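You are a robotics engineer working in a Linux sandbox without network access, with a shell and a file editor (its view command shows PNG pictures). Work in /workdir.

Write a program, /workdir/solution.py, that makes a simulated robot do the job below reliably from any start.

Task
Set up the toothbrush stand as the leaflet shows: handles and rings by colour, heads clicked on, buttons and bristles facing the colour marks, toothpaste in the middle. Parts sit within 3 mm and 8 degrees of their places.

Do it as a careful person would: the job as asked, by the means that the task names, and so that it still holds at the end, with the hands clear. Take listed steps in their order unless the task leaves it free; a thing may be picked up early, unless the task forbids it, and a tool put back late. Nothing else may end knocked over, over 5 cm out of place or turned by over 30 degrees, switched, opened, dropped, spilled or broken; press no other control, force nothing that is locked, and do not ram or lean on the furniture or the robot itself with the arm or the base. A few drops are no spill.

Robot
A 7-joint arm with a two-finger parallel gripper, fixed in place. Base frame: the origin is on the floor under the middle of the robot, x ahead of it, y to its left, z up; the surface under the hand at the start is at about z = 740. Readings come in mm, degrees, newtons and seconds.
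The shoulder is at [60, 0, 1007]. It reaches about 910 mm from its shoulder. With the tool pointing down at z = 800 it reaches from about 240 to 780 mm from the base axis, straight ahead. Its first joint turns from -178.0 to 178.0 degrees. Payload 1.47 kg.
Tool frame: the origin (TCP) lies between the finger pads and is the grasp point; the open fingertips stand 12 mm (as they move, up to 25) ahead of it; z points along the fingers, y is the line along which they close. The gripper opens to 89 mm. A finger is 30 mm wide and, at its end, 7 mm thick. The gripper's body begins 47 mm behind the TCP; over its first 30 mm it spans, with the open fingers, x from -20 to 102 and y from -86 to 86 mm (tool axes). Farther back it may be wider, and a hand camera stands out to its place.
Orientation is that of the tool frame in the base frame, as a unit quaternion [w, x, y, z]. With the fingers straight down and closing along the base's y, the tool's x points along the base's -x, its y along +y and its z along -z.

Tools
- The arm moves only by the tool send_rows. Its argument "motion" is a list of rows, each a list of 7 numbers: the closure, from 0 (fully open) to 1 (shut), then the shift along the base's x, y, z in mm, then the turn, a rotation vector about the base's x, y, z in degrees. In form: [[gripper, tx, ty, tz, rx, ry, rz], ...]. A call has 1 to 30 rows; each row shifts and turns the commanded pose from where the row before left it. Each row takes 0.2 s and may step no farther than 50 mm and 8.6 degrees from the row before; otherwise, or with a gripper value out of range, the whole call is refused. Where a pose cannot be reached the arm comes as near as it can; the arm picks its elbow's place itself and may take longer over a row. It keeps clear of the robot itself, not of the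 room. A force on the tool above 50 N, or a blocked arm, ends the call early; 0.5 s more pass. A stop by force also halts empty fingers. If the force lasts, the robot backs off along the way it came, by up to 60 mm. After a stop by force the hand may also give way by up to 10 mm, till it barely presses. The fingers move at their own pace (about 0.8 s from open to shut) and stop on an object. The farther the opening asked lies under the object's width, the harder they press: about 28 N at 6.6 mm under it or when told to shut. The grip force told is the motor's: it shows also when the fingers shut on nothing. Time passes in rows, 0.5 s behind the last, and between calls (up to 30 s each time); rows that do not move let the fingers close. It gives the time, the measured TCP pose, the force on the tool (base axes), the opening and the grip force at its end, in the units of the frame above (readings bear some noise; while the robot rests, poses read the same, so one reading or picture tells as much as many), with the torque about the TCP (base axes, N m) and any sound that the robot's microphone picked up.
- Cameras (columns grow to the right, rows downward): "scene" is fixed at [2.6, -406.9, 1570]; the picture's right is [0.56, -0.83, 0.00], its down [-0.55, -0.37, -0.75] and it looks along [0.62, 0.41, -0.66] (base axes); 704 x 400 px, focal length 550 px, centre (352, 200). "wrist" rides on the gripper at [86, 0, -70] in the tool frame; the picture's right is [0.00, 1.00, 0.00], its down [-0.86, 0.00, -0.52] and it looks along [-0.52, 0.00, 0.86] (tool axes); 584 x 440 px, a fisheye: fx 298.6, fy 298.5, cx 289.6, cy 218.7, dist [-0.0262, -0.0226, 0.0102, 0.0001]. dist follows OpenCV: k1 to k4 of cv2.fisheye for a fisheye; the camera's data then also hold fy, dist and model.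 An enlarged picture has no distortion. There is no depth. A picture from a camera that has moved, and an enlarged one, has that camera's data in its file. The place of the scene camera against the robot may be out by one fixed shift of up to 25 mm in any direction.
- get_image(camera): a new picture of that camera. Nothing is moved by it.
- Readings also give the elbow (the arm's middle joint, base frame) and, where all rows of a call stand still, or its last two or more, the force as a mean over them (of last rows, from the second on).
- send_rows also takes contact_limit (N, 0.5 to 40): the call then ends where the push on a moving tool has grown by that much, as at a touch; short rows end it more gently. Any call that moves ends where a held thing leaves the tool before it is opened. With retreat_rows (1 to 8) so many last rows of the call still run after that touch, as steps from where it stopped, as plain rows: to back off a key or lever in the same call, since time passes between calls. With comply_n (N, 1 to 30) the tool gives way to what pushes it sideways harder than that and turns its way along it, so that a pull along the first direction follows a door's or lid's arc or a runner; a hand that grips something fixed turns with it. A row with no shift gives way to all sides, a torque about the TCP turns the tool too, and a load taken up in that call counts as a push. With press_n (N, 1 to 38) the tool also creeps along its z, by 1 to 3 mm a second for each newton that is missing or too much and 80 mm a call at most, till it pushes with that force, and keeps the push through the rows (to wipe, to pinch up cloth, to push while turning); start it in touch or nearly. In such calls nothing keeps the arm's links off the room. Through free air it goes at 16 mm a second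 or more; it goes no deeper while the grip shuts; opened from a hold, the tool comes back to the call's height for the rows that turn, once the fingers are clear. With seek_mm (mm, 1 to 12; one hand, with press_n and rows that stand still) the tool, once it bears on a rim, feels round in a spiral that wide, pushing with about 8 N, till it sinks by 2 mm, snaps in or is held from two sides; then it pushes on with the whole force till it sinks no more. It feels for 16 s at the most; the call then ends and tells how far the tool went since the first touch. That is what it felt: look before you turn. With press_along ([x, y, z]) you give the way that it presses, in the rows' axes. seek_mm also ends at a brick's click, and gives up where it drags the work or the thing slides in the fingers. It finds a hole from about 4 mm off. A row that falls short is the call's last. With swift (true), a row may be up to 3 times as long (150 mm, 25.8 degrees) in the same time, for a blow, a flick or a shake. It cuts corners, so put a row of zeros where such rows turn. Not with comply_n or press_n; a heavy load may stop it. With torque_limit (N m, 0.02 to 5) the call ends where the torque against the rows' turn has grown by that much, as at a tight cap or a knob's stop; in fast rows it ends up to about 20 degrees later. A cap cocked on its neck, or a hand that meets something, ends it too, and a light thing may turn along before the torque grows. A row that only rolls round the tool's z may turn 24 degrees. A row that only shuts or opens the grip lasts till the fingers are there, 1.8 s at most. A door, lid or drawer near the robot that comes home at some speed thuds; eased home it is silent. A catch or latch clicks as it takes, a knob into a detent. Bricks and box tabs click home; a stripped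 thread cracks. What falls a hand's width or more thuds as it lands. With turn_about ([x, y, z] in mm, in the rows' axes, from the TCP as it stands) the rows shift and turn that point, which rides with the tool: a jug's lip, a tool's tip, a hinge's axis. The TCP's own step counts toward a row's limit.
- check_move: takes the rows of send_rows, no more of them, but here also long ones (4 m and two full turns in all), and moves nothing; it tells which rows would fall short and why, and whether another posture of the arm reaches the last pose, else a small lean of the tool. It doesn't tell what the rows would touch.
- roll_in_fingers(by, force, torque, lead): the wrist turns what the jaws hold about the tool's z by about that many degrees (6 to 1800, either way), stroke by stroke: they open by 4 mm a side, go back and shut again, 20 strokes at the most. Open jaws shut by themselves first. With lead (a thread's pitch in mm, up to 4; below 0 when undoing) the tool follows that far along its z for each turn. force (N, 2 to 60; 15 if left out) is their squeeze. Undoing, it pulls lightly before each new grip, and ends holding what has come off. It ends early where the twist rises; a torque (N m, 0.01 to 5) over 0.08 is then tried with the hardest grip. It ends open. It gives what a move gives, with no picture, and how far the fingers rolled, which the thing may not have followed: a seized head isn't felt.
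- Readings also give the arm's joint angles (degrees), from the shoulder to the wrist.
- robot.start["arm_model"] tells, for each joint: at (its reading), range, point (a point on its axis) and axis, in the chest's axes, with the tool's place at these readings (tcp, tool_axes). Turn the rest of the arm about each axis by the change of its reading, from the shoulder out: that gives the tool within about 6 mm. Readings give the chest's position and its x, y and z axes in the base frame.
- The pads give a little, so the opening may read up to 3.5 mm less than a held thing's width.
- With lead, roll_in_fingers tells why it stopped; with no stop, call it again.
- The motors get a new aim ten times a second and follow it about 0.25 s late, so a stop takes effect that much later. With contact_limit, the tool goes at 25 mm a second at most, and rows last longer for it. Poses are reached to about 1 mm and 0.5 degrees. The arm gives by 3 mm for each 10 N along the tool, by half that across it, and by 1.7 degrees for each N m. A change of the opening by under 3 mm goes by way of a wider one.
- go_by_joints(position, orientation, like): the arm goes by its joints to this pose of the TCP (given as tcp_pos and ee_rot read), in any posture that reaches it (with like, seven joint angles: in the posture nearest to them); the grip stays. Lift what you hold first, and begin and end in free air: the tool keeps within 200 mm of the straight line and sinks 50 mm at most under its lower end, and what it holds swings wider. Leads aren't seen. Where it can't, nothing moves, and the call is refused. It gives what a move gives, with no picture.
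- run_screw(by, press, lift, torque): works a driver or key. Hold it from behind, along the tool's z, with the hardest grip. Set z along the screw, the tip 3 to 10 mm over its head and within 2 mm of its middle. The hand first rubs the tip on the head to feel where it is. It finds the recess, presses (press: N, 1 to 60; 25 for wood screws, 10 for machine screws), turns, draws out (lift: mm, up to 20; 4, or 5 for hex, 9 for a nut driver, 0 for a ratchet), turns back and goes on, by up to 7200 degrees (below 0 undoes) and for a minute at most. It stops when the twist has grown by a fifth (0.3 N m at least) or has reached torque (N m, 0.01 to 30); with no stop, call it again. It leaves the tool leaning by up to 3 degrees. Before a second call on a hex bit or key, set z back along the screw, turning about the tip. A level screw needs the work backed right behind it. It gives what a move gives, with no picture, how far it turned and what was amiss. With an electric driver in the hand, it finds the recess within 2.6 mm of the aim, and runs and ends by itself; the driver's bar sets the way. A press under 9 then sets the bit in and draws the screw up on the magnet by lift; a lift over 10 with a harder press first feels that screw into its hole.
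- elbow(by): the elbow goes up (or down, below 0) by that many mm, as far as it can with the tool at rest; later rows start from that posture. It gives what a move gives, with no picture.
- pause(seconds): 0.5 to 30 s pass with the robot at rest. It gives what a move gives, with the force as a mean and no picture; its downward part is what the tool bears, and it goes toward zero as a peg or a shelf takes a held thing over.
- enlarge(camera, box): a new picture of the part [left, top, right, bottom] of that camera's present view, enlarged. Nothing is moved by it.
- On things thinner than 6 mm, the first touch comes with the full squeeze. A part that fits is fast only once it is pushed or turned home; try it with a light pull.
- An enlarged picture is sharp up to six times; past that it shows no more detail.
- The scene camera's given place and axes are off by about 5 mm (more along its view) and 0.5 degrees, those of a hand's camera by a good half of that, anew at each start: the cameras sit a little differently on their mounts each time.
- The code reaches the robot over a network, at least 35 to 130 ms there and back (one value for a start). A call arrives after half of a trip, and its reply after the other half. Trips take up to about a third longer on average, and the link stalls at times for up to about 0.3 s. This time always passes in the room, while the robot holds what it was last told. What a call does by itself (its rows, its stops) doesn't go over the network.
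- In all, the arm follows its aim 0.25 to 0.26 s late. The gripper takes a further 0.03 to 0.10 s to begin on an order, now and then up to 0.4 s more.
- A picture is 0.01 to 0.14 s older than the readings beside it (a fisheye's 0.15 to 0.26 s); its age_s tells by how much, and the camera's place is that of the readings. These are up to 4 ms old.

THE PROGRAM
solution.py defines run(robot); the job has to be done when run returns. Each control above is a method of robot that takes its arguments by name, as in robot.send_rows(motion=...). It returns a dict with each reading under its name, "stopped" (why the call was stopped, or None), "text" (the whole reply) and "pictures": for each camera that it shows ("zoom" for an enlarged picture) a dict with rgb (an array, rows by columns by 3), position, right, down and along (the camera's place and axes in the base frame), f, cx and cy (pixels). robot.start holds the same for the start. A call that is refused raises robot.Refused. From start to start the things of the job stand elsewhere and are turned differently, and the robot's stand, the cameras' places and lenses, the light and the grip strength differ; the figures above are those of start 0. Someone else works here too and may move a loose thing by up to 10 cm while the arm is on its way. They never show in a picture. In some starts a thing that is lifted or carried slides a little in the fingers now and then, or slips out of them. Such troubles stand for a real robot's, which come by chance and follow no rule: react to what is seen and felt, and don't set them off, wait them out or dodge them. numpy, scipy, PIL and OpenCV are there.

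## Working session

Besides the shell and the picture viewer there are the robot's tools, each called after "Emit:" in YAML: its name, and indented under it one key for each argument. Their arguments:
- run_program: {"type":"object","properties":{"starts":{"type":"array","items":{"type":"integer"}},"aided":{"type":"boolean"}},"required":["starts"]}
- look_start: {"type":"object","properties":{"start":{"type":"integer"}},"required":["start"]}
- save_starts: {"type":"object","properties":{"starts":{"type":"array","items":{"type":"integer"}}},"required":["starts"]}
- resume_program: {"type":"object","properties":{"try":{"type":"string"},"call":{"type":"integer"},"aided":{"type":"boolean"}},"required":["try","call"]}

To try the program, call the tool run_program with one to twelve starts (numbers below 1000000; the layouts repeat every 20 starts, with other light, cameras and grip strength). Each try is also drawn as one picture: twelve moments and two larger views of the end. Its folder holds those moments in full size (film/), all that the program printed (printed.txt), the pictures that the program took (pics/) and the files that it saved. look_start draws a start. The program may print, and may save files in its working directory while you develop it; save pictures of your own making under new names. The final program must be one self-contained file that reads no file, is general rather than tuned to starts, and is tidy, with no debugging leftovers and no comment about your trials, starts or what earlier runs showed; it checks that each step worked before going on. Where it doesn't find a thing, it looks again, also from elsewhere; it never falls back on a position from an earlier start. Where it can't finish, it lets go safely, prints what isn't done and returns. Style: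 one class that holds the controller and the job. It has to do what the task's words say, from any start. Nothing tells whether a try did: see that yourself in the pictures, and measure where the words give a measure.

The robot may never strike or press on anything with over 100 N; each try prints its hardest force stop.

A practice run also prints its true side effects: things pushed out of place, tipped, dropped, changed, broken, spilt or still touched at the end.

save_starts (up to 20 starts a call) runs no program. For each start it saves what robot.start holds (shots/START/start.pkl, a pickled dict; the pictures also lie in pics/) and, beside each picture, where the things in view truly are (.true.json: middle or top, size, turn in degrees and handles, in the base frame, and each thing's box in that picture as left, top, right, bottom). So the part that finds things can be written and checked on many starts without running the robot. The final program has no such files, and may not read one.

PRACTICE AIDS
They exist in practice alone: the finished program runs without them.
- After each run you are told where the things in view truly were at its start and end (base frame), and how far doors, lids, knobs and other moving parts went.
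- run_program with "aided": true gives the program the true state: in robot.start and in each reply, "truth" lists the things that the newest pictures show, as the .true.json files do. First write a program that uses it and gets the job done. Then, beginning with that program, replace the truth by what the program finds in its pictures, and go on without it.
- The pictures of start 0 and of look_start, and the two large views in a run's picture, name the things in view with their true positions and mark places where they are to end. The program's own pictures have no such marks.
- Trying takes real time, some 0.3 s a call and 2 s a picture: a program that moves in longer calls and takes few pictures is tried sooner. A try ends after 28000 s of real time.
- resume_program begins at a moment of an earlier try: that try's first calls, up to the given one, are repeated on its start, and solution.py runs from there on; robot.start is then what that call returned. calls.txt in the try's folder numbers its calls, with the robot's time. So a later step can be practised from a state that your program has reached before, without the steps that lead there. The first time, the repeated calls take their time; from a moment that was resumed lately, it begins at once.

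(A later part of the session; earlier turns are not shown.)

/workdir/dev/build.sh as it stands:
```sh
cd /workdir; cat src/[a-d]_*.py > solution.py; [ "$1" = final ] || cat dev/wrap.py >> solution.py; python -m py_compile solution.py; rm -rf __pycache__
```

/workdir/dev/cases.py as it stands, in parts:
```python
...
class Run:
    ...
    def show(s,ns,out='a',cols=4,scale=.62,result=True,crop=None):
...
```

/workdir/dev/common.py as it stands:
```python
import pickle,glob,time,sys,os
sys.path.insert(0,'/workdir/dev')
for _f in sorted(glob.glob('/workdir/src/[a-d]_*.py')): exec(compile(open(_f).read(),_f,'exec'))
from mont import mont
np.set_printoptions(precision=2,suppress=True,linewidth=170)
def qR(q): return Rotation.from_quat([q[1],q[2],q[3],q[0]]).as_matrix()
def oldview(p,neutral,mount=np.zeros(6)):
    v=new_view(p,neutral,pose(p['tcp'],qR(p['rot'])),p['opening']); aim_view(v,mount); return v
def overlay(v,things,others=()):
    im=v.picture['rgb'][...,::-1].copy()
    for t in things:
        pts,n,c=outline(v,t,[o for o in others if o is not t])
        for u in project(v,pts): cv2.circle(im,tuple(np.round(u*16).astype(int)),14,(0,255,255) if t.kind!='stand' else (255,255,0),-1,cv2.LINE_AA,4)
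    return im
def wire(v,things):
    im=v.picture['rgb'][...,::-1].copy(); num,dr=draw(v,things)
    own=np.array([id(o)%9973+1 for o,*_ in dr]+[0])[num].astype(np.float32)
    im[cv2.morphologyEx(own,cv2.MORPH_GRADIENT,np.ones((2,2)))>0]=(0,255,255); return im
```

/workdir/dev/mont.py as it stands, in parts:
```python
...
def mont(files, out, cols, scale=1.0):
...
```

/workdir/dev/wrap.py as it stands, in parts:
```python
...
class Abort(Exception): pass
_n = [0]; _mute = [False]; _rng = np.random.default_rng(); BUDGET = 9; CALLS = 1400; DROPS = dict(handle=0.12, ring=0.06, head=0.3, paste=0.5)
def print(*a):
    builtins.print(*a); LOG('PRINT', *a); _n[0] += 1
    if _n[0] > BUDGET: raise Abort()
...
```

View /workdir/runs/021_start106/film.png

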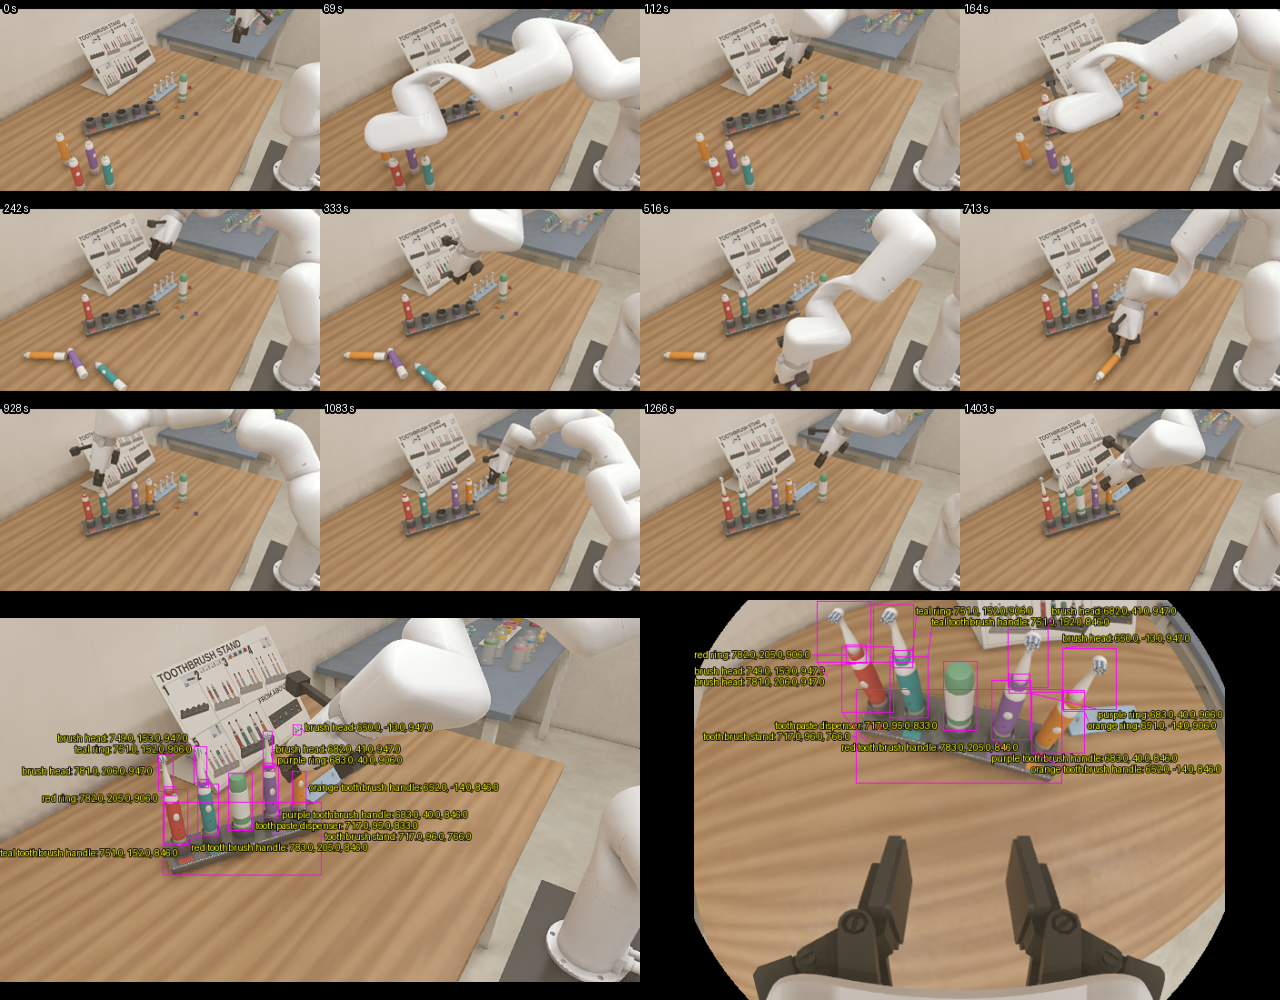

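```bash
cd /workdir; cat dev/mont.py; cat > /tmp/mp.py <<'E'
import sys,glob,os,cv2
sys.path.insert(0,'/workdir/dev')
from mont import mont
d,a,b=sys.argv[1],int(sys.argv[2]),int(sys.argv[3])
F=sorted(glob.glob('/workdir/runs/'+d+'*/pics/*.png'),key=lambda f:int(os.path.basename(f).split('_')[0]))
print(len(F)); ims=[]
for k,f in list(enumerate(F))[a:b]:
    im=cv2.resize(cv2.imread(f),(400,400)); cv2.putText(im,os.path.basename(f)[:-4],(5,30),0,1,(255,0,0),2); ims.append(im)
mont(ims,'/workdir/view/a.png',int(sys.argv[4]) if len(sys.argv)>4 else 8,float(sys.argv[5]) if len(sys.argv)>5 else .45)
E
python /tmp/mp.py 021_start108 76 116
```

```text
import sys, cv2, numpy as np
def mont(files, out, cols, scale=1.0):
    ims=[cv2.imread(f) if isinstance(f,str) else f for f in files]
    if scale!=1: ims=[cv2.resize(i,None,fx=scale,fy=scale,interpolation=cv2.INTER_AREA if scale<1 else cv2.INTER_CUBIC) for i in ims]
    h=max(i.shape[0] for i in ims); w=max(i.shape[1] for i in ims)
    rows=(len(ims)+cols-1)//cols
    M=np.zeros((rows*h,cols*w,3),np.uint8)
    for k,i in enumerate(ims):
        M[k//cols*h:k//cols*h+i.shape[0],k%cols*w:k%cols*w+i.shape[1]]=i
    cv2.imwrite(out,M)
if __name__=='__main__':
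    mont(sys.argv[4:],sys.argv[1],int(sys.argv[2]),float(sys.argv[3]))
128
```

View /workdir/view/a.png

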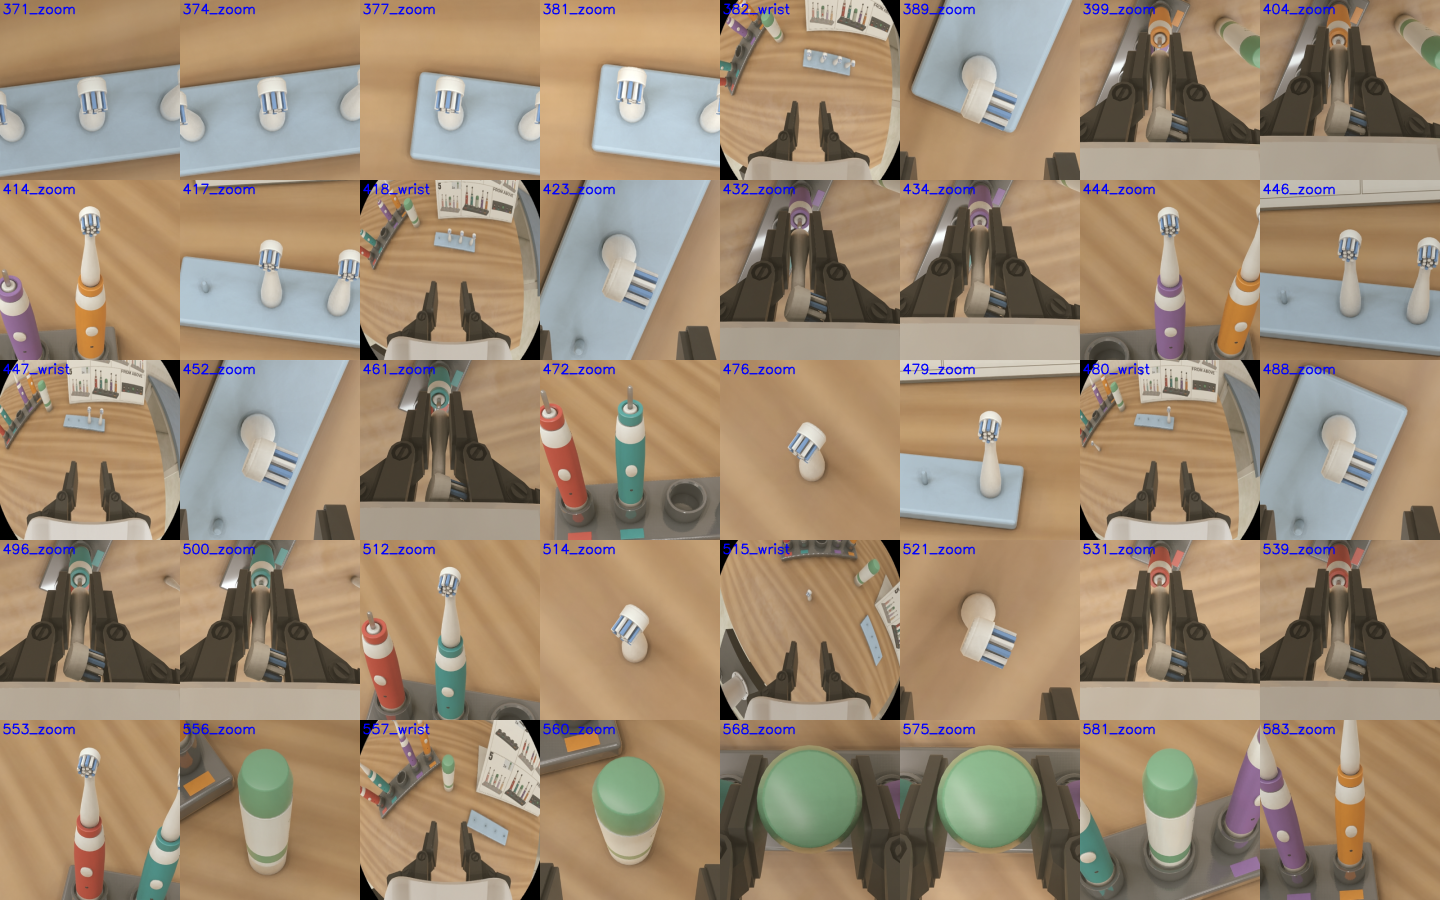

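```bash
cd /workdir; sed -i 's/BUDGET = 9; CALLS = 1400; DROPS = dict(handle=0.12, ring=0.06, head=0.3, paste=0.5)/BUDGET = 14; CALLS = 1700; DROPS = dict(handle=0.22, ring=0.15, head=0.25, paste=0.6)/' dev/wrap.py; sh dev/build.sh; grep -n BUDGET solution.py | head -1 | cut -c1-200
```

```text
1820:_n = [0]; _mute = [False]; _rng = np.random.default_rng(); BUDGET = 14; CALLS = 1700; DROPS = dict(handle=0.22, ring=0.15, head=0.25, paste=0.6)
```

Emit:
run_program:
  starts: [63,65,67,68,69,70]
  aided: true

```text
start 63: the program ran to its end; ended at 1623 s after 871 calls; force stops 0; side effects: none; picture: runs/022_start63/film.png
truly, at the start (base frame, mm): toothbrush stand middle [744.0, 28.0, 766.0], turned -153.0 degrees; toothpaste dispenser middle [731.0, -140.0, 811.0], turned -158.0 degrees; red toothbrush handle middle [578.0, 261.0, 824.0], turned -64.0 degrees; red ring middle [477.0, -345.0, 744.0], turned -149.0 degrees; teal toothbrush handle middle [500.0, 143.0, 824.0], turned -101.0 degrees; teal ring middle [621.0, -201.0, 744.0], turned -100.0 degrees; purple toothbrush handle middle [579.0, 187.0, 824.0], turned -133.0 degrees; purple ring middle [551.0, -219.0, 744.0], turned 61.0 degrees; orange toothbrush handle middle [701.0, 222.0, 824.0], turned -85.0 degrees; orange ring middle [526.0, -163.0, 744.0], turned -52.0 degrees; brush head middle [653.0, -261.0, 786.0], turned -107.0 degrees; brush head middle [639.0, -305.0, 786.0], turned -107.0 degrees; brush head middle [626.0, -349.0, 786.0], turned -107.0 degrees; brush head middle [612.0, -393.0, 786.0], turned -107.0 degrees; brush head rack middle [634.0, -327.0, 751.0], turned -107.0 degrees
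truly, at the end (base frame, mm): toothbrush stand middle [744.0, 28.0, 766.0], turned -153.0 degrees; toothpaste dispenser middle [744.0, 28.0, 833.0], turned 105.0 degrees; red toothbrush handle middle [859.0, 88.0, 846.0], turned -151.0 degrees; red ring middle [859.0, 88.0, 906.0], turned -156.0 degrees; teal toothbrush handle middle [803.0, 59.0, 846.0], turned -156.0 degrees; teal ring middle [804.0, 59.0, 906.0], turned -42.0 degrees; purple toothbrush handle middle [686.0, -2.0, 846.0], turned -153.0 degrees; purple ring middle [687.0, -2.0, 906.0], turned 58.0 degrees; orange toothbrush handle middle [631.0, -30.0, 846.0], turned -153.0 degrees; orange ring middle [631.0, -30.0, 906.0], turned -71.0 degrees; brush head middle [802.0, 60.0, 947.0], turned -152.0 degrees; brush head middle [686.0, -1.0, 947.0], turned -153.0 degrees; brush head middle [631.0, -28.0, 947.0], turned -152.0 degrees; brush head middle [858.0, 89.0, 947.0], turned -153.0 degrees
Setback: the red handle slipped out of the fingers.
Setback: the head slipped out of the fingers.
Setback: the head slipped out of the fingers.
Setback: the head slipped out of the fingers.
The stand is set up.

start 65: the program ran to its end; ended at 1384 s after 775 calls; force stops 0; side effects: none; picture: runs/022_start65/film.png
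truly, at the start (base frame, mm): toothbrush stand middle [742.0, 114.0, 766.0], turned -76.0 degrees; toothpaste dispenser middle [530.0, -127.0, 811.0], turned -123.0 degrees; red toothbrush handle middle [580.0, 404.0, 824.0], turned -47.0 degrees; red ring middle [510.0, -248.0, 744.0], turned 8.0 degrees; teal toothbrush handle middle [478.0, 260.0, 824.0], turned -99.0 degrees; teal ring middle [480.0, 29.0, 744.0], turned 12.0 degrees; purple toothbrush handle middle [597.0, 346.0, 824.0], turned -114.0 degrees; purple ring middle [448.0, -110.0, 744.0], turned 58.0 degrees; orange toothbrush handle middle [664.0, 327.0, 824.0], turned -106.0 degrees; orange ring middle [552.0, 68.0, 744.0], turned -83.0 degrees; brush head middle [773.0, -147.0, 786.0], turned -115.0 degrees; brush head middle [753.0, -188.0, 786.0], turned -115.0 degrees; brush head middle [734.0, -230.0, 786.0], turned -115.0 degrees; brush head middle [714.0, -272.0, 786.0], turned -115.0 degrees
truly, at the end (base frame, mm): toothbrush stand middle [742.0, 114.0, 766.0], turned -76.0 degrees; toothpaste dispenser middle [742.0, 114.0, 833.0], turned -145.0 degrees; red toothbrush handle middle [713.0, 238.0, 846.0], turned -75.0 degrees; red ring middle [713.0, 238.0, 906.0], turned 14.0 degrees; teal toothbrush handle middle [727.0, 179.0, 846.0], turned -74.0 degrees; teal ring middle [726.0, 179.0, 906.0], turned -14.0 degrees; purple toothbrush handle middle [757.0, 50.0, 846.0], turned -79.0 degrees; purple ring middle [758.0, 50.0, 906.0], turned 32.0 degrees; orange toothbrush handle middle [773.0, -10.0, 846.0], turned -75.0 degrees; orange ring middle [773.0, -11.0, 906.0], turned -51.0 degrees; brush head middle [771.0, -11.0, 947.0], turned -78.0 degrees; brush head middle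 [756.0, 50.0, 947.0], turned -79.0 degrees; brush head middle [725.0, 178.0, 947.0], turned -75.0 degrees; brush head middle [711.0, 238.0, 947.0], turned -77.0 degrees
Setback: the orange handle slipped out of the fingers.
Setback: the red handle slipped out of the fingers.
Setback: the teal handle slipped out of the fingers.
The stand is set up.

start 67: the program ran to its end; ended at 1543 s after 858 calls; force stops 0; side effects: none; picture: runs/022_start67/film.png
truly, at the start (base frame, mm): toothbrush stand middle [679.0, 72.0, 766.0], turned 177.0 degrees; toothpaste dispenser middle [804.0, -104.0, 811.0], turned 71.0 degrees; red toothbrush handle middle [546.0, 350.0, 824.0], turned -56.0 degrees; red ring middle [544.0, -299.0, 744.0], turned 15.0 degrees; teal toothbrush handle middle [566.0, 276.0, 824.0], turned -82.0 degrees; teal ring middle [566.0, -155.0, 744.0], turned -157.0 degrees; purple toothbrush handle middle [604.0, 336.0, 824.0], turned -107.0 degrees; purple ring middle [595.0, -215.0, 744.0], turned 111.0 degrees; orange toothbrush handle middle [767.0, 224.0, 824.0], turned -56.0 degrees; orange ring middle [523.0, -58.0, 744.0], turned -173.0 degrees; brush head middle [659.0, -92.0, 786.0], turned -72.0 degrees; brush head middle [673.0, -136.0, 786.0], turned -72.0 degrees; brush head middle [687.0, -179.0, 786.0], turned -72.0 degrees; brush head middle [702.0, -223.0, 786.0], turned -72.0 degrees; brush head rack middle [682.0, -157.0, 751.0], turned -72.0 degrees
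truly, at the end (base frame, mm): toothbrush stand middle [679.0, 72.0, 766.0], turned 177.0 degrees; toothpaste dispenser middle [680.0, 72.0, 833.0], turned -45.0 degrees; red toothbrush handle middle [806.0, 66.0, 846.0], turned 176.0 degrees; red ring middle [807.0, 66.0, 906.0], turned 11.0 degrees; teal toothbrush handle middle [745.0, 69.0, 846.0], turned 176.0 degrees; teal ring middle [745.0, 69.0, 906.0], turned -84.0 degrees; purple toothbrush handle middle [614.0, 75.0, 846.0], turned 177.0 degrees; purple ring middle [614.0, 76.0, 906.0], turned 115.0 degrees; orange toothbrush handle middle [552.0, 79.0, 846.0], turned 177.0 degrees; orange ring middle [552.0, 79.0, 906.0], turned -179.0 degrees; brush head middle [806.0, 68.0, 947.0], turned 177.0 degrees; brush head middle [552.0, 81.0, 947.0], turned 177.0 degrees; brush head middle [614.0, 77.0, 947.0], turned 177.0 degrees; brush head middle [745.0, 70.0, 947.0], turned 176.0 degrees; brush head rack middle [680.0, -158.0, 751.0], turned -73.0 degrees
Setback: the red handle slipped out of the fingers.
Setback: the purple handle slipped out of the fingers.
Setback: the teal ring slipped out of the fingers.
Setback: the paste slipped out of the fingers.
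The stand is set up.

start 68: the program ran to its end; ended at 1184 s after 692 calls; force stops 0; side effects: none; picture: runs/022_start68/film.png
truly, at the start (base frame, mm): toothbrush stand middle [693.0, 56.0, 766.0], turned -40.0 degrees; toothpaste dispenser middle [724.0, -131.0, 811.0], turned 35.0 degrees; red toothbrush handle middle [640.0, 287.0, 824.0], turned -101.0 degrees; red ring middle [391.0, -227.0, 744.0], turned -46.0 degrees; teal toothbrush handle middle [483.0, 185.0, 824.0], turned -127.0 degrees; teal ring middle [670.0, -141.0, 744.0], turned -102.0 degrees; purple toothbrush handle middle [606.0, 238.0, 824.0], turned -111.0 degrees; purple ring middle [505.0, -238.0, 744.0], turned 15.0 degrees; orange toothbrush handle middle [775.0, 263.0, 824.0], turned -105.0 degrees; orange ring middle [603.0, -139.0, 744.0], turned 97.0 degrees; brush head middle [651.0, -249.0, 786.0], turned -97.0 degrees; brush head middle [645.0, -295.0, 786.0], turned -97.0 degrees; brush head middle [639.0, -340.0, 786.0], turned -97.0 degrees; brush head middle [633.0, -386.0, 786.0], turned -97.0 degrees; brush head rack middle [644.0, -318.0, 751.0], turned -97.0 degrees
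truly, at the end (base frame, mm): toothbrush stand middle [693.0, 56.0, 766.0], turned -40.0 degrees; toothpaste dispenser middle [694.0, 56.0, 833.0], turned 54.0 degrees; red toothbrush handle middle [595.0, 139.0, 846.0], turned -39.0 degrees; red ring middle [595.0, 140.0, 906.0], turned -55.0 degrees; teal toothbrush handle middle [643.0, 99.0, 846.0], turned -41.0 degrees; teal ring middle [643.0, 99.0, 906.0], turned -103.0 degrees; purple toothbrush handle middle [743.0, 14.0, 846.0], turned -41.0 degrees; purple ring middle [742.0, 14.0, 906.0], turned 14.0 degrees; orange toothbrush handle middle [790.0, -27.0, 846.0], turned -39.0 degrees; orange ring middle [791.0, -26.0, 906.0], turned 79.0 degrees; brush head middle [789.0, -28.0, 947.0], turned -40.0 degrees; brush head middle [594.0, 138.0, 947.0], turned -41.0 degrees; brush head middle [742.0, 13.0, 947.0], turned -41.0 degrees; brush head middle [642.0, 98.0, 947.0], turned -41.0 degrees
Setback: the head slipped out of the fingers.
The stand is set up.

start 69: the program ran to its end; ended at 1862 s after 972 calls; force stops 0; side effects: none; picture: runs/022_start69/film.png
truly, at the start (base frame, mm): toothbrush stand middle [698.0, -33.0, 766.0], turned 110.0 degrees; toothpaste dispenser middle [746.0, -475.0, 811.0], turned 143.0 degrees; red toothbrush handle middle [728.0, 176.0, 824.0], turned -79.0 degrees; red ring middle [501.0, -393.0, 744.0], turned -97.0 degrees; teal toothbrush handle middle [469.0, 142.0, 824.0], turned -105.0 degrees; teal ring middle [555.0, -202.0, 744.0], turned -44.0 degrees; purple toothbrush handle middle [600.0, 278.0, 824.0], turned -123.0 degrees; purple ring middle [512.0, -246.0, 744.0], turned 102.0 degrees; orange toothbrush handle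 middle [657.0, 172.0, 824.0], turned -43.0 degrees; orange ring middle [538.0, -98.0, 744.0], turned -159.0 degrees; brush head middle [674.0, -290.0, 786.0], turned -91.0 degrees; brush head middle [674.0, -336.0, 786.0], turned -91.0 degrees; brush head middle [673.0, -382.0, 786.0], turned -91.0 degrees; brush head middle [672.0, -428.0, 786.0], turned -91.0 degrees
truly, at the end (base frame, mm): toothbrush stand middle [699.0, -33.0, 766.0], turned 110.0 degrees; toothpaste dispenser middle [700.0, -32.0, 833.0], turned 3.0 degrees; red toothbrush handle middle [742.0, -153.0, 846.0], turned 110.0 degrees; red ring middle [743.0, -152.0, 906.0], turned -100.0 degrees; teal toothbrush handle middle [721.0, -94.0, 846.0], turned 112.0 degrees; teal ring middle [721.0, -94.0, 906.0], turned -43.0 degrees; purple toothbrush handle middle [676.0, 30.0, 846.0], turned 109.0 degrees; purple ring middle [676.0, 30.0, 906.0], turned 103.0 degrees; orange toothbrush handle middle [655.0, 88.0, 846.0], turned 97.0 degrees; orange ring middle [655.0, 88.0, 906.0], turned -172.0 degrees; brush head middle [744.0, -152.0, 947.0], turned 111.0 degrees; brush head middle [657.0, 88.0, 947.0], turned 110.0 degrees; brush head middle [677.0, 30.0, 947.0], turned 110.0 degrees; brush head middle [723.0, -94.0, 947.0], turned 110.0 degrees
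Setback: the teal handle slipped out of the fingers.
Setback: the purple handle slipped out of the fingers.
Setback: the head slipped out of the fingers.
Setback: the head slipped out of the fingers.
Setback: the paste slipped out of the fingers.
The stand is set up.

start 70: the program ran to its end; ended at 1597 s after 857 calls; force stops 0; side effects: none; picture: runs/022_start70/film.png
truly, at the start (base frame, mm): toothbrush stand middle [749.0, 78.0, 766.0], turned -159.0 degrees; toothpaste dispenser middle [684.0, -398.0, 811.0], turned -141.0 degrees; red toothbrush handle middle [615.0, 360.0, 824.0], turned -54.0 degrees; red ring middle [654.0, -92.0, 744.0], turned 148.0 degrees; teal toothbrush handle middle [491.0, 235.0, 824.0], turned -142.0 degrees; teal ring middle [538.0, -79.0, 744.0], turned -97.0 degrees; purple toothbrush handle middle [811.0, 294.0, 824.0], turned -113.0 degrees; purple ring middle [559.0, -161.0, 744.0], turned -90.0 degrees; orange toothbrush handle middle [748.0, 272.0, 824.0], turned -65.0 degrees; orange ring middle [523.0, 48.0, 744.0], turned -81.0 degrees; brush head middle [717.0, -125.0, 786.0], turned -93.0 degrees; brush head middle [715.0, -171.0, 786.0], turned -93.0 degrees; brush head middle [713.0, -217.0, 786.0], turned -93.0 degrees; brush head middle [711.0, -263.0, 786.0], turned -93.0 degrees; brush head rack middle [716.0, -194.0, 751.0], turned -93.0 degrees
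truly, at the end (base frame, mm): toothbrush stand middle [749.0, 78.0, 766.0], turned -159.0 degrees; toothpaste dispenser middle [749.0, 77.0, 833.0], turned 34.0 degrees; red toothbrush handle middle [869.0, 123.0, 846.0], turned -161.0 degrees; red ring middle [869.0, 123.0, 906.0], turned 105.0 degrees; teal toothbrush handle middle [810.0, 101.0, 846.0], turned -159.0 degrees; teal ring middle [810.0, 101.0, 906.0], turned -134.0 degrees; purple toothbrush handle middle [688.0, 55.0, 846.0], turned -159.0 degrees; purple ring middle [688.0, 55.0, 906.0], turned -93.0 degrees; orange toothbrush handle middle [629.0, 32.0, 846.0], turned -160.0 degrees; orange ring middle [628.0, 32.0, 906.0], turned -65.0 degrees; brush head middle [628.0, 34.0, 947.0], turned -158.0 degrees; brush head middle [868.0, 125.0, 947.0], turned -160.0 degrees; brush head middle [687.0, 56.0, 947.0], turned -157.0 degrees; brush head middle [809.0, 103.0, 947.0], turned -160.0 degrees
Setback: the red ring slipped out of the fingers.
Setback: the head slipped out of the fingers.
Setback: the paste slipped out of the fingers.
Setback: the paste is no longer where it was.
The stand is set up.
```

```bash
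cd /workdir; grep -v '^   \.' runs/022_start69/log.txt | grep 'orange\|PRINT\|DROP\|^H.*head' | cut -c1-230 | tail -52
```

```text
DROP at row 0 of 10
PRINT Setback: the teal handle slipped out of the fingers.
CAL [-0.03, 0.26, -2.63, -0.02, -0.03, 0.18] table 740.00 ('red', 'teal', 'purple', 'orange') (np.float64(0.9408723989763761), 0) [699.1 -33.  740. ] 110.4 err [ 1.1  0.  -0. ] yaw 0 tilt 0/0
DROP at row 0 of 12
PRINT Setback: the purple handle slipped out of the fingers.
CAL [-0.45, -0.04, -2.73, -0.01, -0.08, 0.16] table 740.00 ('red', 'teal', 'purple', 'orange') (np.float64(0.9229144676417128), 0) [699.2 -33.  740. ] 110.4 err [ 1.2 -0.  -0. ] yaw 0 tilt 0/0
M106 orange handle  P71 f1179 ok q 0.86 0.68 moved [ 0.4  0.3 -0. ] [ -0.    0.  148.6] faced err [ 0.   0.1 -0.3] yaw 1 tilt 0/0
PLAN orange handle to stand lean 18 slant 0 cost 1.4 [654.8  86.4 762. ]
M108 orange handle  P73 f1422 ok q 0.94 0.55 moved [ 0.6 -0.1  0. ] [0.  0.  0.1] faced err [ 0.6 -0.  -0.3] yaw 1 tilt 0/0
H110 orange handle ['0.65', '0.66', '0.62', '0.37', '0.31'] was err [ 0.2  1.  -1.2] yaw 1 tilt 0/0 now err [1.4 0.4 0.2] yaw 1 tilt 0/0
H116 orange handle ['0.64', '0.64', '0.64', '0.36', '0.31'] was err [1.2 0.4 0.9] yaw 2 tilt 0/0 now err [1.3 0.3 0.6] yaw 1 tilt 0/0
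M122 orange handle on stand P76 f1185 ok q 0.89 0.68 moved [ 0.4 -0.3  0. ] [-0.2  0.  -0.9] faced err [ 1.9  0.7 -0.3] yaw 1 tilt 0/0
FIT orange handle [0.5 0.  0.2 0.9]
M165 orange ring  P95 f1823 ok q 0.97 0.75 moved [ 0.8  0.2 -0. ] [ 0. -0. -0.]  err [0.9 1.1 0.5] yaw 0 tilt 0/0
PLAN orange ring to orange handle lean 15 slant 0 cost 1.2 [655.2  86.7 902. ]
M167 orange ring  P97 f1823 ok q 0.96 0.75 moved [-0.1 -0.2 -0. ] [ 0. -0. -0.]  err [0.8 0.9 0.5] yaw 0 tilt 0/0
H169 orange ring ['0.51', '0.49'] was err [ 0.3  0.6 -0.2] yaw 0 tilt 0/1 now err [ 0.3  0.2 -0.3] yaw 0 tilt 0/1 host q0.90 err [ 1.9  0.9 -0.3] yaw 0 tilt 0/0
H173 orange ring ['0.48', '0.44'] was err [-0.   0.2 -1. ] yaw 0 tilt 0/1 now err [-0.1  0.4 -1.1] yaw 0 tilt 0/1 host q0.91 err [ 1.9  1.  -0.3] yaw 0 tilt 0/0
M177 orange handle on stand P100 f1821 ok q 0.93 0.57 moved [ 0.2 -0.3 -0. ] [ 0.  -0.2 -0.1] faced err [ 1.9  0.7 -0.3] yaw 0 tilt 0/0
M178 orange ring on handle P100 f1821 ok q 0.83 0.65 moved [0.3 0.2 0.6] [ 0.3 -0.1  0. ]  err [0.2 0.6 1.1] yaw 0 tilt 0/0
FIT orange ring [0.4 0.6 0.1 0. ]
H192 head ['0.45', '0.46', '0.45', '0.00', '0.43'] was err [ 0.2 -0.5 -0.2] yaw -0 tilt 0/1 now err [-0.4 -0.3 -1.1] yaw -1 tilt 1/1
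H202 head ['0.57', '0.58'] was err [ 0.4  0.4 -1.6] yaw 0 tilt 0/1 now err [ 0.3  0.8 -0.5] yaw 0 tilt 0/1 host q0.87 err [ 1.6  1.  -0.3] yaw 0 tilt 0/0
H206 head ['0.59', '0.59'] was err [ 0.9  0.6 -0.4] yaw -0 tilt 0/1 now err [ 0.8  0.7 -0.6] yaw -1 tilt 0/1 host q0.86 err [ 1.6  1.  -0.3] yaw 0 tilt 0/0
H217 head ['0.41', '0.42', '0.00', '0.00', '0.42'] was err [ 0.3  0.2 -0.6] yaw -0 tilt 0/1 now err [-0.3  0.3 -1.4] yaw 0 tilt 1/1
DROP at row 7 of 14
PRINT Setback: the head slipped out of the fingers.
DROP at row 0 of 9
PRINT Setback: the head slipped out of the fingers.
H260 head ['0.42', '0.39', '0.39', '0.28', '0.41'] was err [-0.5 -0.2  0.3] yaw -1 tilt 0/0 now err [-0.7 -0.1 -1.3] yaw 0 tilt 1/0
H270 head ['0.57', '0.57'] was err [-1.   0.  -0.3] yaw 0 tilt 0/0 now err [-0.   0.6 -1.5] yaw 0 tilt 1/0 host q0.81 err [ 1.7  0.5 -0.3] yaw -1 tilt 0/0
H274 head ['0.59', '0.57', '0.32', '0.30', '0.60'] was err [ 0.6  1.2 -0.5] yaw 0 tilt 0/1 now err [ 0.7  1.  -0.8] yaw 1 tilt 0/1 host q0.83 err [ 1.9  0.7 -0.3] yaw -0 tilt 0/0
H294 head ['0.41', '0.39', '0.38', '0.38', '0.39'] was err [-0.6 -0.7  0.2] yaw -2 tilt 0/5 now err [-0.1 -0.7 -4.7] yaw -2 tilt 2/5
H304 head ['0.61', '0.59'] was err [-0.9 -0.1 -1.6] yaw -1 tilt 0/2 now err [-0.5  0.1 -2. ] yaw -0 tilt 1/2 host q0.83 err [ 1.4  1.5 -0.3] yaw 0 tilt 0/0
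H308 head ['0.68', '0.67'] was err [-0.1 -0.9 -1.8] yaw 0 tilt 1/1 now err [-0.2 -0.5 -2.2] yaw 0 tilt 1/1 host q0.84 err [ 1.6  1.5 -0.3] yaw 0 tilt 0/0
H325 head ['0.00', '0.00', '0.00', '0.00', '0.00', '0.00', '0.00', '0.00', '0.26', '0.00', '0.00', '0.26', '0.28'] was err [ 0.7  0.8 -2.3] yaw -17 tilt 0/5 now err [-1.9  1.3 -4.4] yaw -3 tilt 1/5
PLAN head to orange handle lean 20 slant 0 cost 1.3 [654.8  86.4 911.4]
H343 head ['0.48', '0.43', '0.00', '0.00', '0.47'] was err [ 1.5  0.2 -0.3] yaw -1 tilt 0/0 now err [ 0.6  0.2 -0.8] yaw -0 tilt 1/0 host q0.83 err [ 1.   1.1 -0.3] yaw 12 tilt 0/0
H350 head ['0.50', '0.43', '0.00', '0.29', '0.49'] was err [ 0.1  0.4 -0.6] yaw 0 tilt 1/1 now err [-0.1  0.7 -0.8] yaw 0 tilt 1/1 host q0.83 err [ 0.9  1.  -0.3] yaw 12 tilt 0/0
M357 orange handle on stand P175 f1823 ok q 0.49 0.00 moved [ 0.9  0.3 -0. ] [-0.   0.1  0. ] faced err [ 1.9  0.3 -0.3] yaw 12 tilt 0/0
FIT orange head [0.  0.  0.4 1.7]
DROP at row 5 of 9
PRINT Setback: the paste slipped out of the fingers.
CAL [0.15, 0.78, -2.04, -0.15, -0.05, 0.4] table 740.00 ('red', 'teal', 'purple', 'orange') (np.float64(0.8700135399151119), 0) [699.9 -32.4 740. ] 110.3 err [1.9 0.6 0. ] yaw 0 tilt 0/0
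M419 orange handle on stand P216 f1184 ok q 0.84 0.59 moved [-0.4 -0.7 -0. ] [-0.3 -0.2 -1.9] faced err [ 2.1  0.7 -0.3] yaw 10 tilt 0/0
FIT orange handle [1.1 0.  0.4 3.5]
M421 orange handle on stand P217 f1821 ok q 0.92 0.43 moved [0.3 0.3 0. ] [ 0.2 -0.3 -0. ] faced err [ 1.9  0.7 -0.3] yaw 10 tilt 0/0
M422 orange ring on handle P217 f1821 ok q 0.81 0.62 moved [-0.5 -0.2 -1. ] [ 0.1 -0.   0. ]  err [0.7 0.6 0.1] yaw 0 tilt 0/0
FIT orange ring [0.1 0.4 0.  0. ]
M424 orange handle on stand P218 f1823 ok q 0.46 0.00 moved [-0.8 -0.   0. ] [ 0.1  0.5 -0. ] faced err [ 1.9  0.5 -0.3] yaw 10 tilt 0/0
FIT orange head [0.1 0.  0.3 3.6]
PRINT The stand is set up.
```

```bash
cd /workdir; cat > /tmp/s4.py <<'E'
exec(open('/workdir/dev/cases.py').read())
r=Run('022_start69'); last=None
for n,c in enumerate(r.C):
    v=c['views'][-1]
    for t in v['truth'] or []:
        if t['name']=='orange toothbrush handle':
            k=(round(t['yaw']),)
            if k!=last: print(n,v['id'],t['centre'],t['yaw'],'prev seen at',seen if last else None)
            last=k; seen=n
r.show([419,357,424,177],cols=4)
E
export OMP_NUM_THREADS=1 OPENBLAS_NUM_THREADS=1; timeout 500 python /tmp/s4.py;  awk '/^H217/,/^H260/' runs/022_start69/log.txt | cut -c1-180 | head -60
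```

```text
0 P12 [657.0, 172.0, 824.0] -43.0 prev seen at None
75 P52 [658.0, 171.0, 824.0] -42.0 prev seen at 74
109 P74 [656.0, 86.0, 891.0] 109.0 prev seen at 108
338 P170 [655.0, 87.0, 846.0] 97.0 prev seen at 337
H217 head ['0.41', '0.42', '0.00', '0.00', '0.42'] was err [ 0.3  0.2 -0.6] yaw -0 tilt 0/1 now err [-0.3  0.3 -1.4] yaw 0 tilt 1/1
   .547 send_rows4 t1034 r1670 4 [476.1, -240.0, 775.5] F [-0.2, 0.4, -0.6] op 13.2 q [-46  19  12 132  32  26 -95] 
   .548 send_rows10 t1035 r1673 4 [476.0, -240.1, 770.5] F [-0.6, 0.8, 0.6] op 13.2 q [-46  20  12 132  32  26 -96] stopped in row 5: the force on the tool changed by as much as wa
   .549 send_rows1 t1036 r1674  [476.0, -240.0, 770.5] F [-0.2, 0.1, -0.9] op 32.5 q [-46  20  12 132  32  26 -96] 
   .550 send_rows11 t1039 r1677  [453.0, -255.1, 849.7] F [0.0, -0.5, -0.7] op 32.5 q [-48   7   9 132  28  38 -92] 
   .551 send_rows9 t1042 r1680  [420.4, -337.6, 955.2] F [-0.7, 0.0, 0.3] op 32.5 q [ -59   14    4  103   26   77 -123] 
M223 head  P119 f1823 ok q 0.83 0.30 moved [ 0.2  0.2 -0. ] [-0.  -0.  -0.1] faced err [ 0.2  0.4 -0.3] yaw -0 tilt 0/0
G 553 []
PLAN head to teal handle lean 20 slant 0 cost 1.4 [721.5 -94.6 911.4]
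   .554 send_rows11 t1046 r1688  [428.0, -301.1, 940.9] F [-0.3, -0.1, 0.8] op 32.5 q [-48  10   2 108  13  73 -66] 
   .555 send_rows10 t1049 r1691  [439.4, -271.8, 937.5] F [-0.5, 0.3, -0.4] op 32.5 q [-38   6   2 113   0  67  -8] 
   .556 send_rows10 t1052 r1693  [460.3, -241.8, 944.4] F [0.5, 0.5, 0.8] op 32.5 q [-30   3   4 118 -13  63  49] 
   .557 send_rows13 t1055 r1696  [483.6, -211.8, 849.5] F [0.2, 0.2, 0.8] op 32.5 q [-24  10   5 128 -30  44 105] 
M225 head  P121 f1698 ok q 0.75 0.19 moved [ 0.8 -0.  -0. ] [-0.   0.   0.3] faced err [ 1.   0.4 -0.3] yaw 0 tilt 0/0
   .559 send_rows1 t1056 r1699  [483.4, -214.0, 845.7] F [0.3, -0.1, 0.1] op 32.5 q [-25  10   5 128 -31  43 105] 
   .560 send_rows16 t1060 r1702 5 [475.3, -242.2, 770.9] F [-0.3, 0.4, 0.7] op 32.5 q [-28  20   3 128 -40  33 111] 
   .561 send_rows2 t1061 r1704  [477.3, -240.2, 771.1] F [-0.1, 0.2, -0.1] op 32.5 q [-28  20   3 128 -40  33 111] 
   .562 send_rows2 t1062 r1705  [476.3, -240.3, 770.8] F [0.6, 0.9, 0.4] op 32.5 q [-28  20   3 128 -40  34 112] 
   .563 send_rows1 t1063 r1706  [476.4, -240.3, 770.5] F [1.2, 0.3, -0.6] op 13.2 q [-28  20   3 128 -40  34 112] 
   .564 send_rows3 t1064 r1708  [476.1, -240.1, 784.8] F [-1.1, 0.4, -1.0] op 13.2 q [-28  18   4 128 -38  35 110] 
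   .565 send_rows10 t1069 r1716  [581.7, -185.3, 896.7] F [0.1, 0.1, 0.8] op 13.2 q [-31  14  16 115 -21  42  54] 
DROP at row 7 of 14
   .566 send_rows14 t1072 r1721  [721.2, -93.4, 974.9] F [-0.5, 0.1, -0.1] op 0.1 q [-32  27  29  90 -15  46   2]  heard: thud
   .567 pause0 t1075 r1724  [721.1, -93.4, 975.0] F [0.1, 0.1, -0.1] op 0.1 q [-32  27  29  90 -15  46   2] 
PRINT Setback: the head slipped out of the fingers.
   .568 send_rows1 t1076 r1725  [721.1, -93.4, 975.0] F [0.9, -0.1, 0.3] op 17.8 q [-32  27  29  90 -15  46   2] 
   .569 send_rows5 t1077 r1726  [680.7, -89.1, 1002.5] F [0.2, -0.1, -0.5] op 17.8 q [-36  17  31  99  -9  46   0] 
   .570 send_rows8 t1080 r1729  [574.2, -94.4, 1102.2] F [-0.3, -0.3, 0.4] op 17.8 q [-42 -20  28 130  36  31 -37] 
   .571 elbow0 t1081 r1730  [574.4, -94.4, 1102.2] F [0.4, 0.1, -0.3] op 17.8 q [-42 -20  28 130  36  31 -37] 
M227 teal handle on stand P122 f1136 ok q 0.90 0.46 moved [-0.1 -0.3 -0. ] [-0.1  0.1 -0. ] faced err [ 1.5  0.5 -0.3] yaw -0 tilt 0/0
M228 head on handle P122 f1136 FAIL q 0.03 -0.63 moved [0. 0. 0.] [0. 0. 0.]  err [-22.   58.    6.1] yaw -0 tilt 0/1
S229 head  0.77 [ 651.8 -101.8  746.5] err [0.5 1.1 2.3] yaw -2 tilt 89/94
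   .575 send_rows8 t1086 r1743  [517.5, -171.0, 997.2] F [0.0, 0.2, 0.2] op 17.8 q [-42 -12  15 132  34  42 -64] 
M231 head  P125 f1599 ok q 0.86 0.69 moved [-0.7 -0.6  1.9] [3.8 0.9 1.1]  err [0.5 0.2 2. ] yaw -1 tilt 92/94
   .577 send_rows13 t1091 r1753  [551.2, -295.4, 962.8] F [-1.0, -0.8, 0.0] op 17.8 q [ -54   28    9   87   37   80 -116] 
M233 head  P126 f1539 ok q 0.86 0.75 moved [-0.  -0.   0.1] [1.1 0.3 0.1]  err [0.6 0.2 1.6] yaw -1 tilt 93/94
   .579 send_rows11 t1096 r1762  [563.8, -203.0, 953.5] F [-0.3, -0.3, -0.2] op 17.8 q [-34  25   4  86  18  83 -58] 
   .580 send_rows10 t1099 r1764  [575.9, -129.7, 940.4] F [0.5, 0.5, 0.6] op 17.8 q [-12  23  -1  89  -2  80  -2] 
   .581 send_rows10 t1102 r1767  [603.9, -53.8, 957.9] F [-0.4, -0.1, 0.0] op 17.8 q [  8  22  -5  92 -22  77  55] 
   .582 send_rows13 t1105 r1769  [684.8, 47.5, 995.4] F [1.6, 0.2, 0.6] op 17.8 q [ 22  31  -5  79 -41  77 105] 
M235 teal handle on stand P127 f1202 ok q 0.89 0.65 moved [-0.2 -0.2  0. ] [-0.1  0.2 -0.6] faced err [ 1.6  0.5 -0.3] yaw -1 tilt 0/0
   .584 send_rows9 t1108 r1775  [550.6, -47.2, 998.2] F [-0.6, -0.9, 0.6] op 17.8 q [  9 -10  -7 130 -33  44  68] 
M237 head  P128 f1823 ok q 0.85 0.69 moved [ 0.5  0.3 -0.7] [-1.8 -0.1 -0.4]  err [0.8 0.5 2. ] yaw -1 tilt 91/94
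   .586 send_rows7 t1112 r1780  [546.5, -130.9, 980.4] F [-0.4, 0.6, 0.4] op 17.8 q [  5   0 -16 118 -13  54  20] 
   .587 send_rows8 t1114 r1782  [541.6, -187.1, 968.0] F [-0.5, -0.9, -0.2] op 17.8 q [ -4   9 -20 106   9  65 -29] 
   .588 elbow0 t1115 r1783  [542.1, -186.6, 968.4] F [-0.1, -0.2, -0.7] op 17.8 q [ -4   9 -20 106   9  65 -29] 
   .589 send_rows8 t1117 r1785  [546.4, -236.1, 973.8] F [-0.5, 0.4, 0.9] op 17.8 q [-20  19 -19  94  29  78 -76] 
   .590 elbow0 t1118 r1786  [546.2, -236.3, 973.7] F [-0.1, 0.3, 0.3] op 17.8 q [-20  19 -19  94  29  78 -76] 
   .591 send_rows12 t1121 r1789  [550.9, -294.9, 962.1] F [0.0, 0.1, 0.6] op 17.8 q [ -36   28  -14   86   46   85 -121] 
M239 head  P129 f1823 ok q 0.64 0.72 moved [-0.5 -0.1  0.4] [1.2 0.7 0.4]  err [0.6 0.3 1.8] yaw -1 tilt 92/94
PLAN head to table lean 60 slant 0 cost 12.8 [532.7 -83.4 740. ]
PLAN head to table lean 20 slant 0 cost 7.0 [ 475.7 -240.   740. ]
PLAN head to table lean 30 slant 0 cost 9.1 [ 453.2 -275.3  740. ]
   .593 send_rows14 t1133 r1809  [448.6, -380.5, 953.8] F [0.1, 0.3, 0.4] op 17.8 q [ -39    4  -18  129   81   45 -118] 
   .594 elbow0 t1134 r1810  [448.6, -380.5, 953.9] F [-0.3, -0.2, -1.2] op 17.8 q [ -39    4  -18  129   81   45 -118] 
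M241 head on rack P130 f1823 ok q 0.75 0.58 moved [0.8 0.6 0. ] [-0.   0.  -0.9] faced err [ 0.7  0.5 -0.3] yaw -0 tilt 0/0
G 596 []
PLAN head to table lean 20 slant 0 cost 7.0 [ 475.7 -240.   740. ]
   .597 send_rows1 t1139 r1822  [448.6, -380.5, 953.9] F [-0.3, -0.3, -0.4] op 32.0 q [ -39    4  -18  129   81   45 -118] 
   .598 send_rows6 t1141 r1824  [514.9, -359.6, 951.3] F [-0.3, 0.0, -0.6] op 32.0 q [-34  12 -17 114  59  50 -76] 
```

View /workdir/view/a.png

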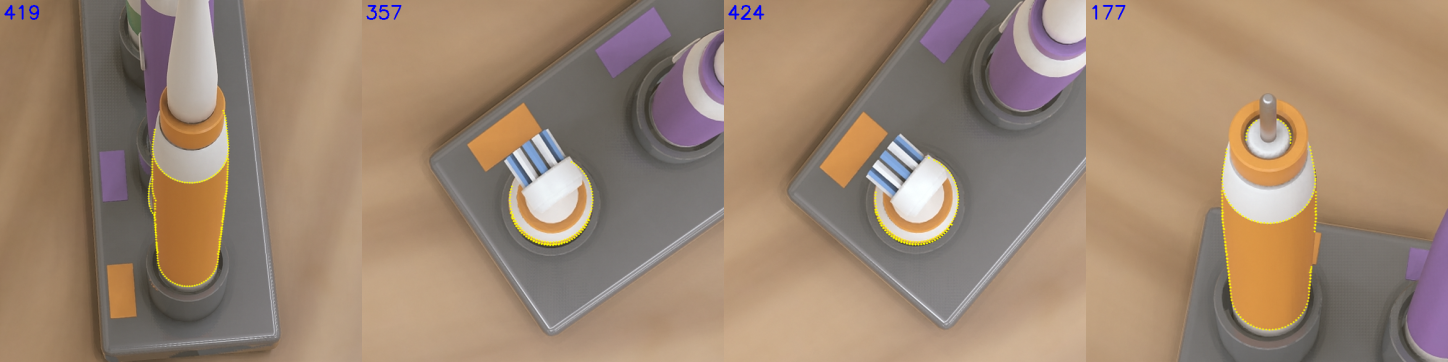

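```bash
cd /workdir; ls; ls runs | tail -20; wc -l src/*.py; cat dev/build.sh
```

```text
dev
pics
runs
shots
solution.py
src
src_015
src_019
start0
view
019_start53
019_start54
020_start40
020_start41
020_start42
020_start58
020_start59
020_start74
021_start103
021_start105
021_start106
021_start107
021_start108
021_start109
022_start63
022_start65
022_start67
022_start68
022_start69
022_start70
  366 src/a_shapes.py
  357 src/b_vision.py
  154 src/c_plans.py
  934 src/d_job.py
 1811 total
cd /workdir; cat src/[a-d]_*.py > solution.py; [ "$1" = final ] || cat dev/wrap.py >> solution.py; python -m py_compile solution.py; rm -rf __pycache__
```

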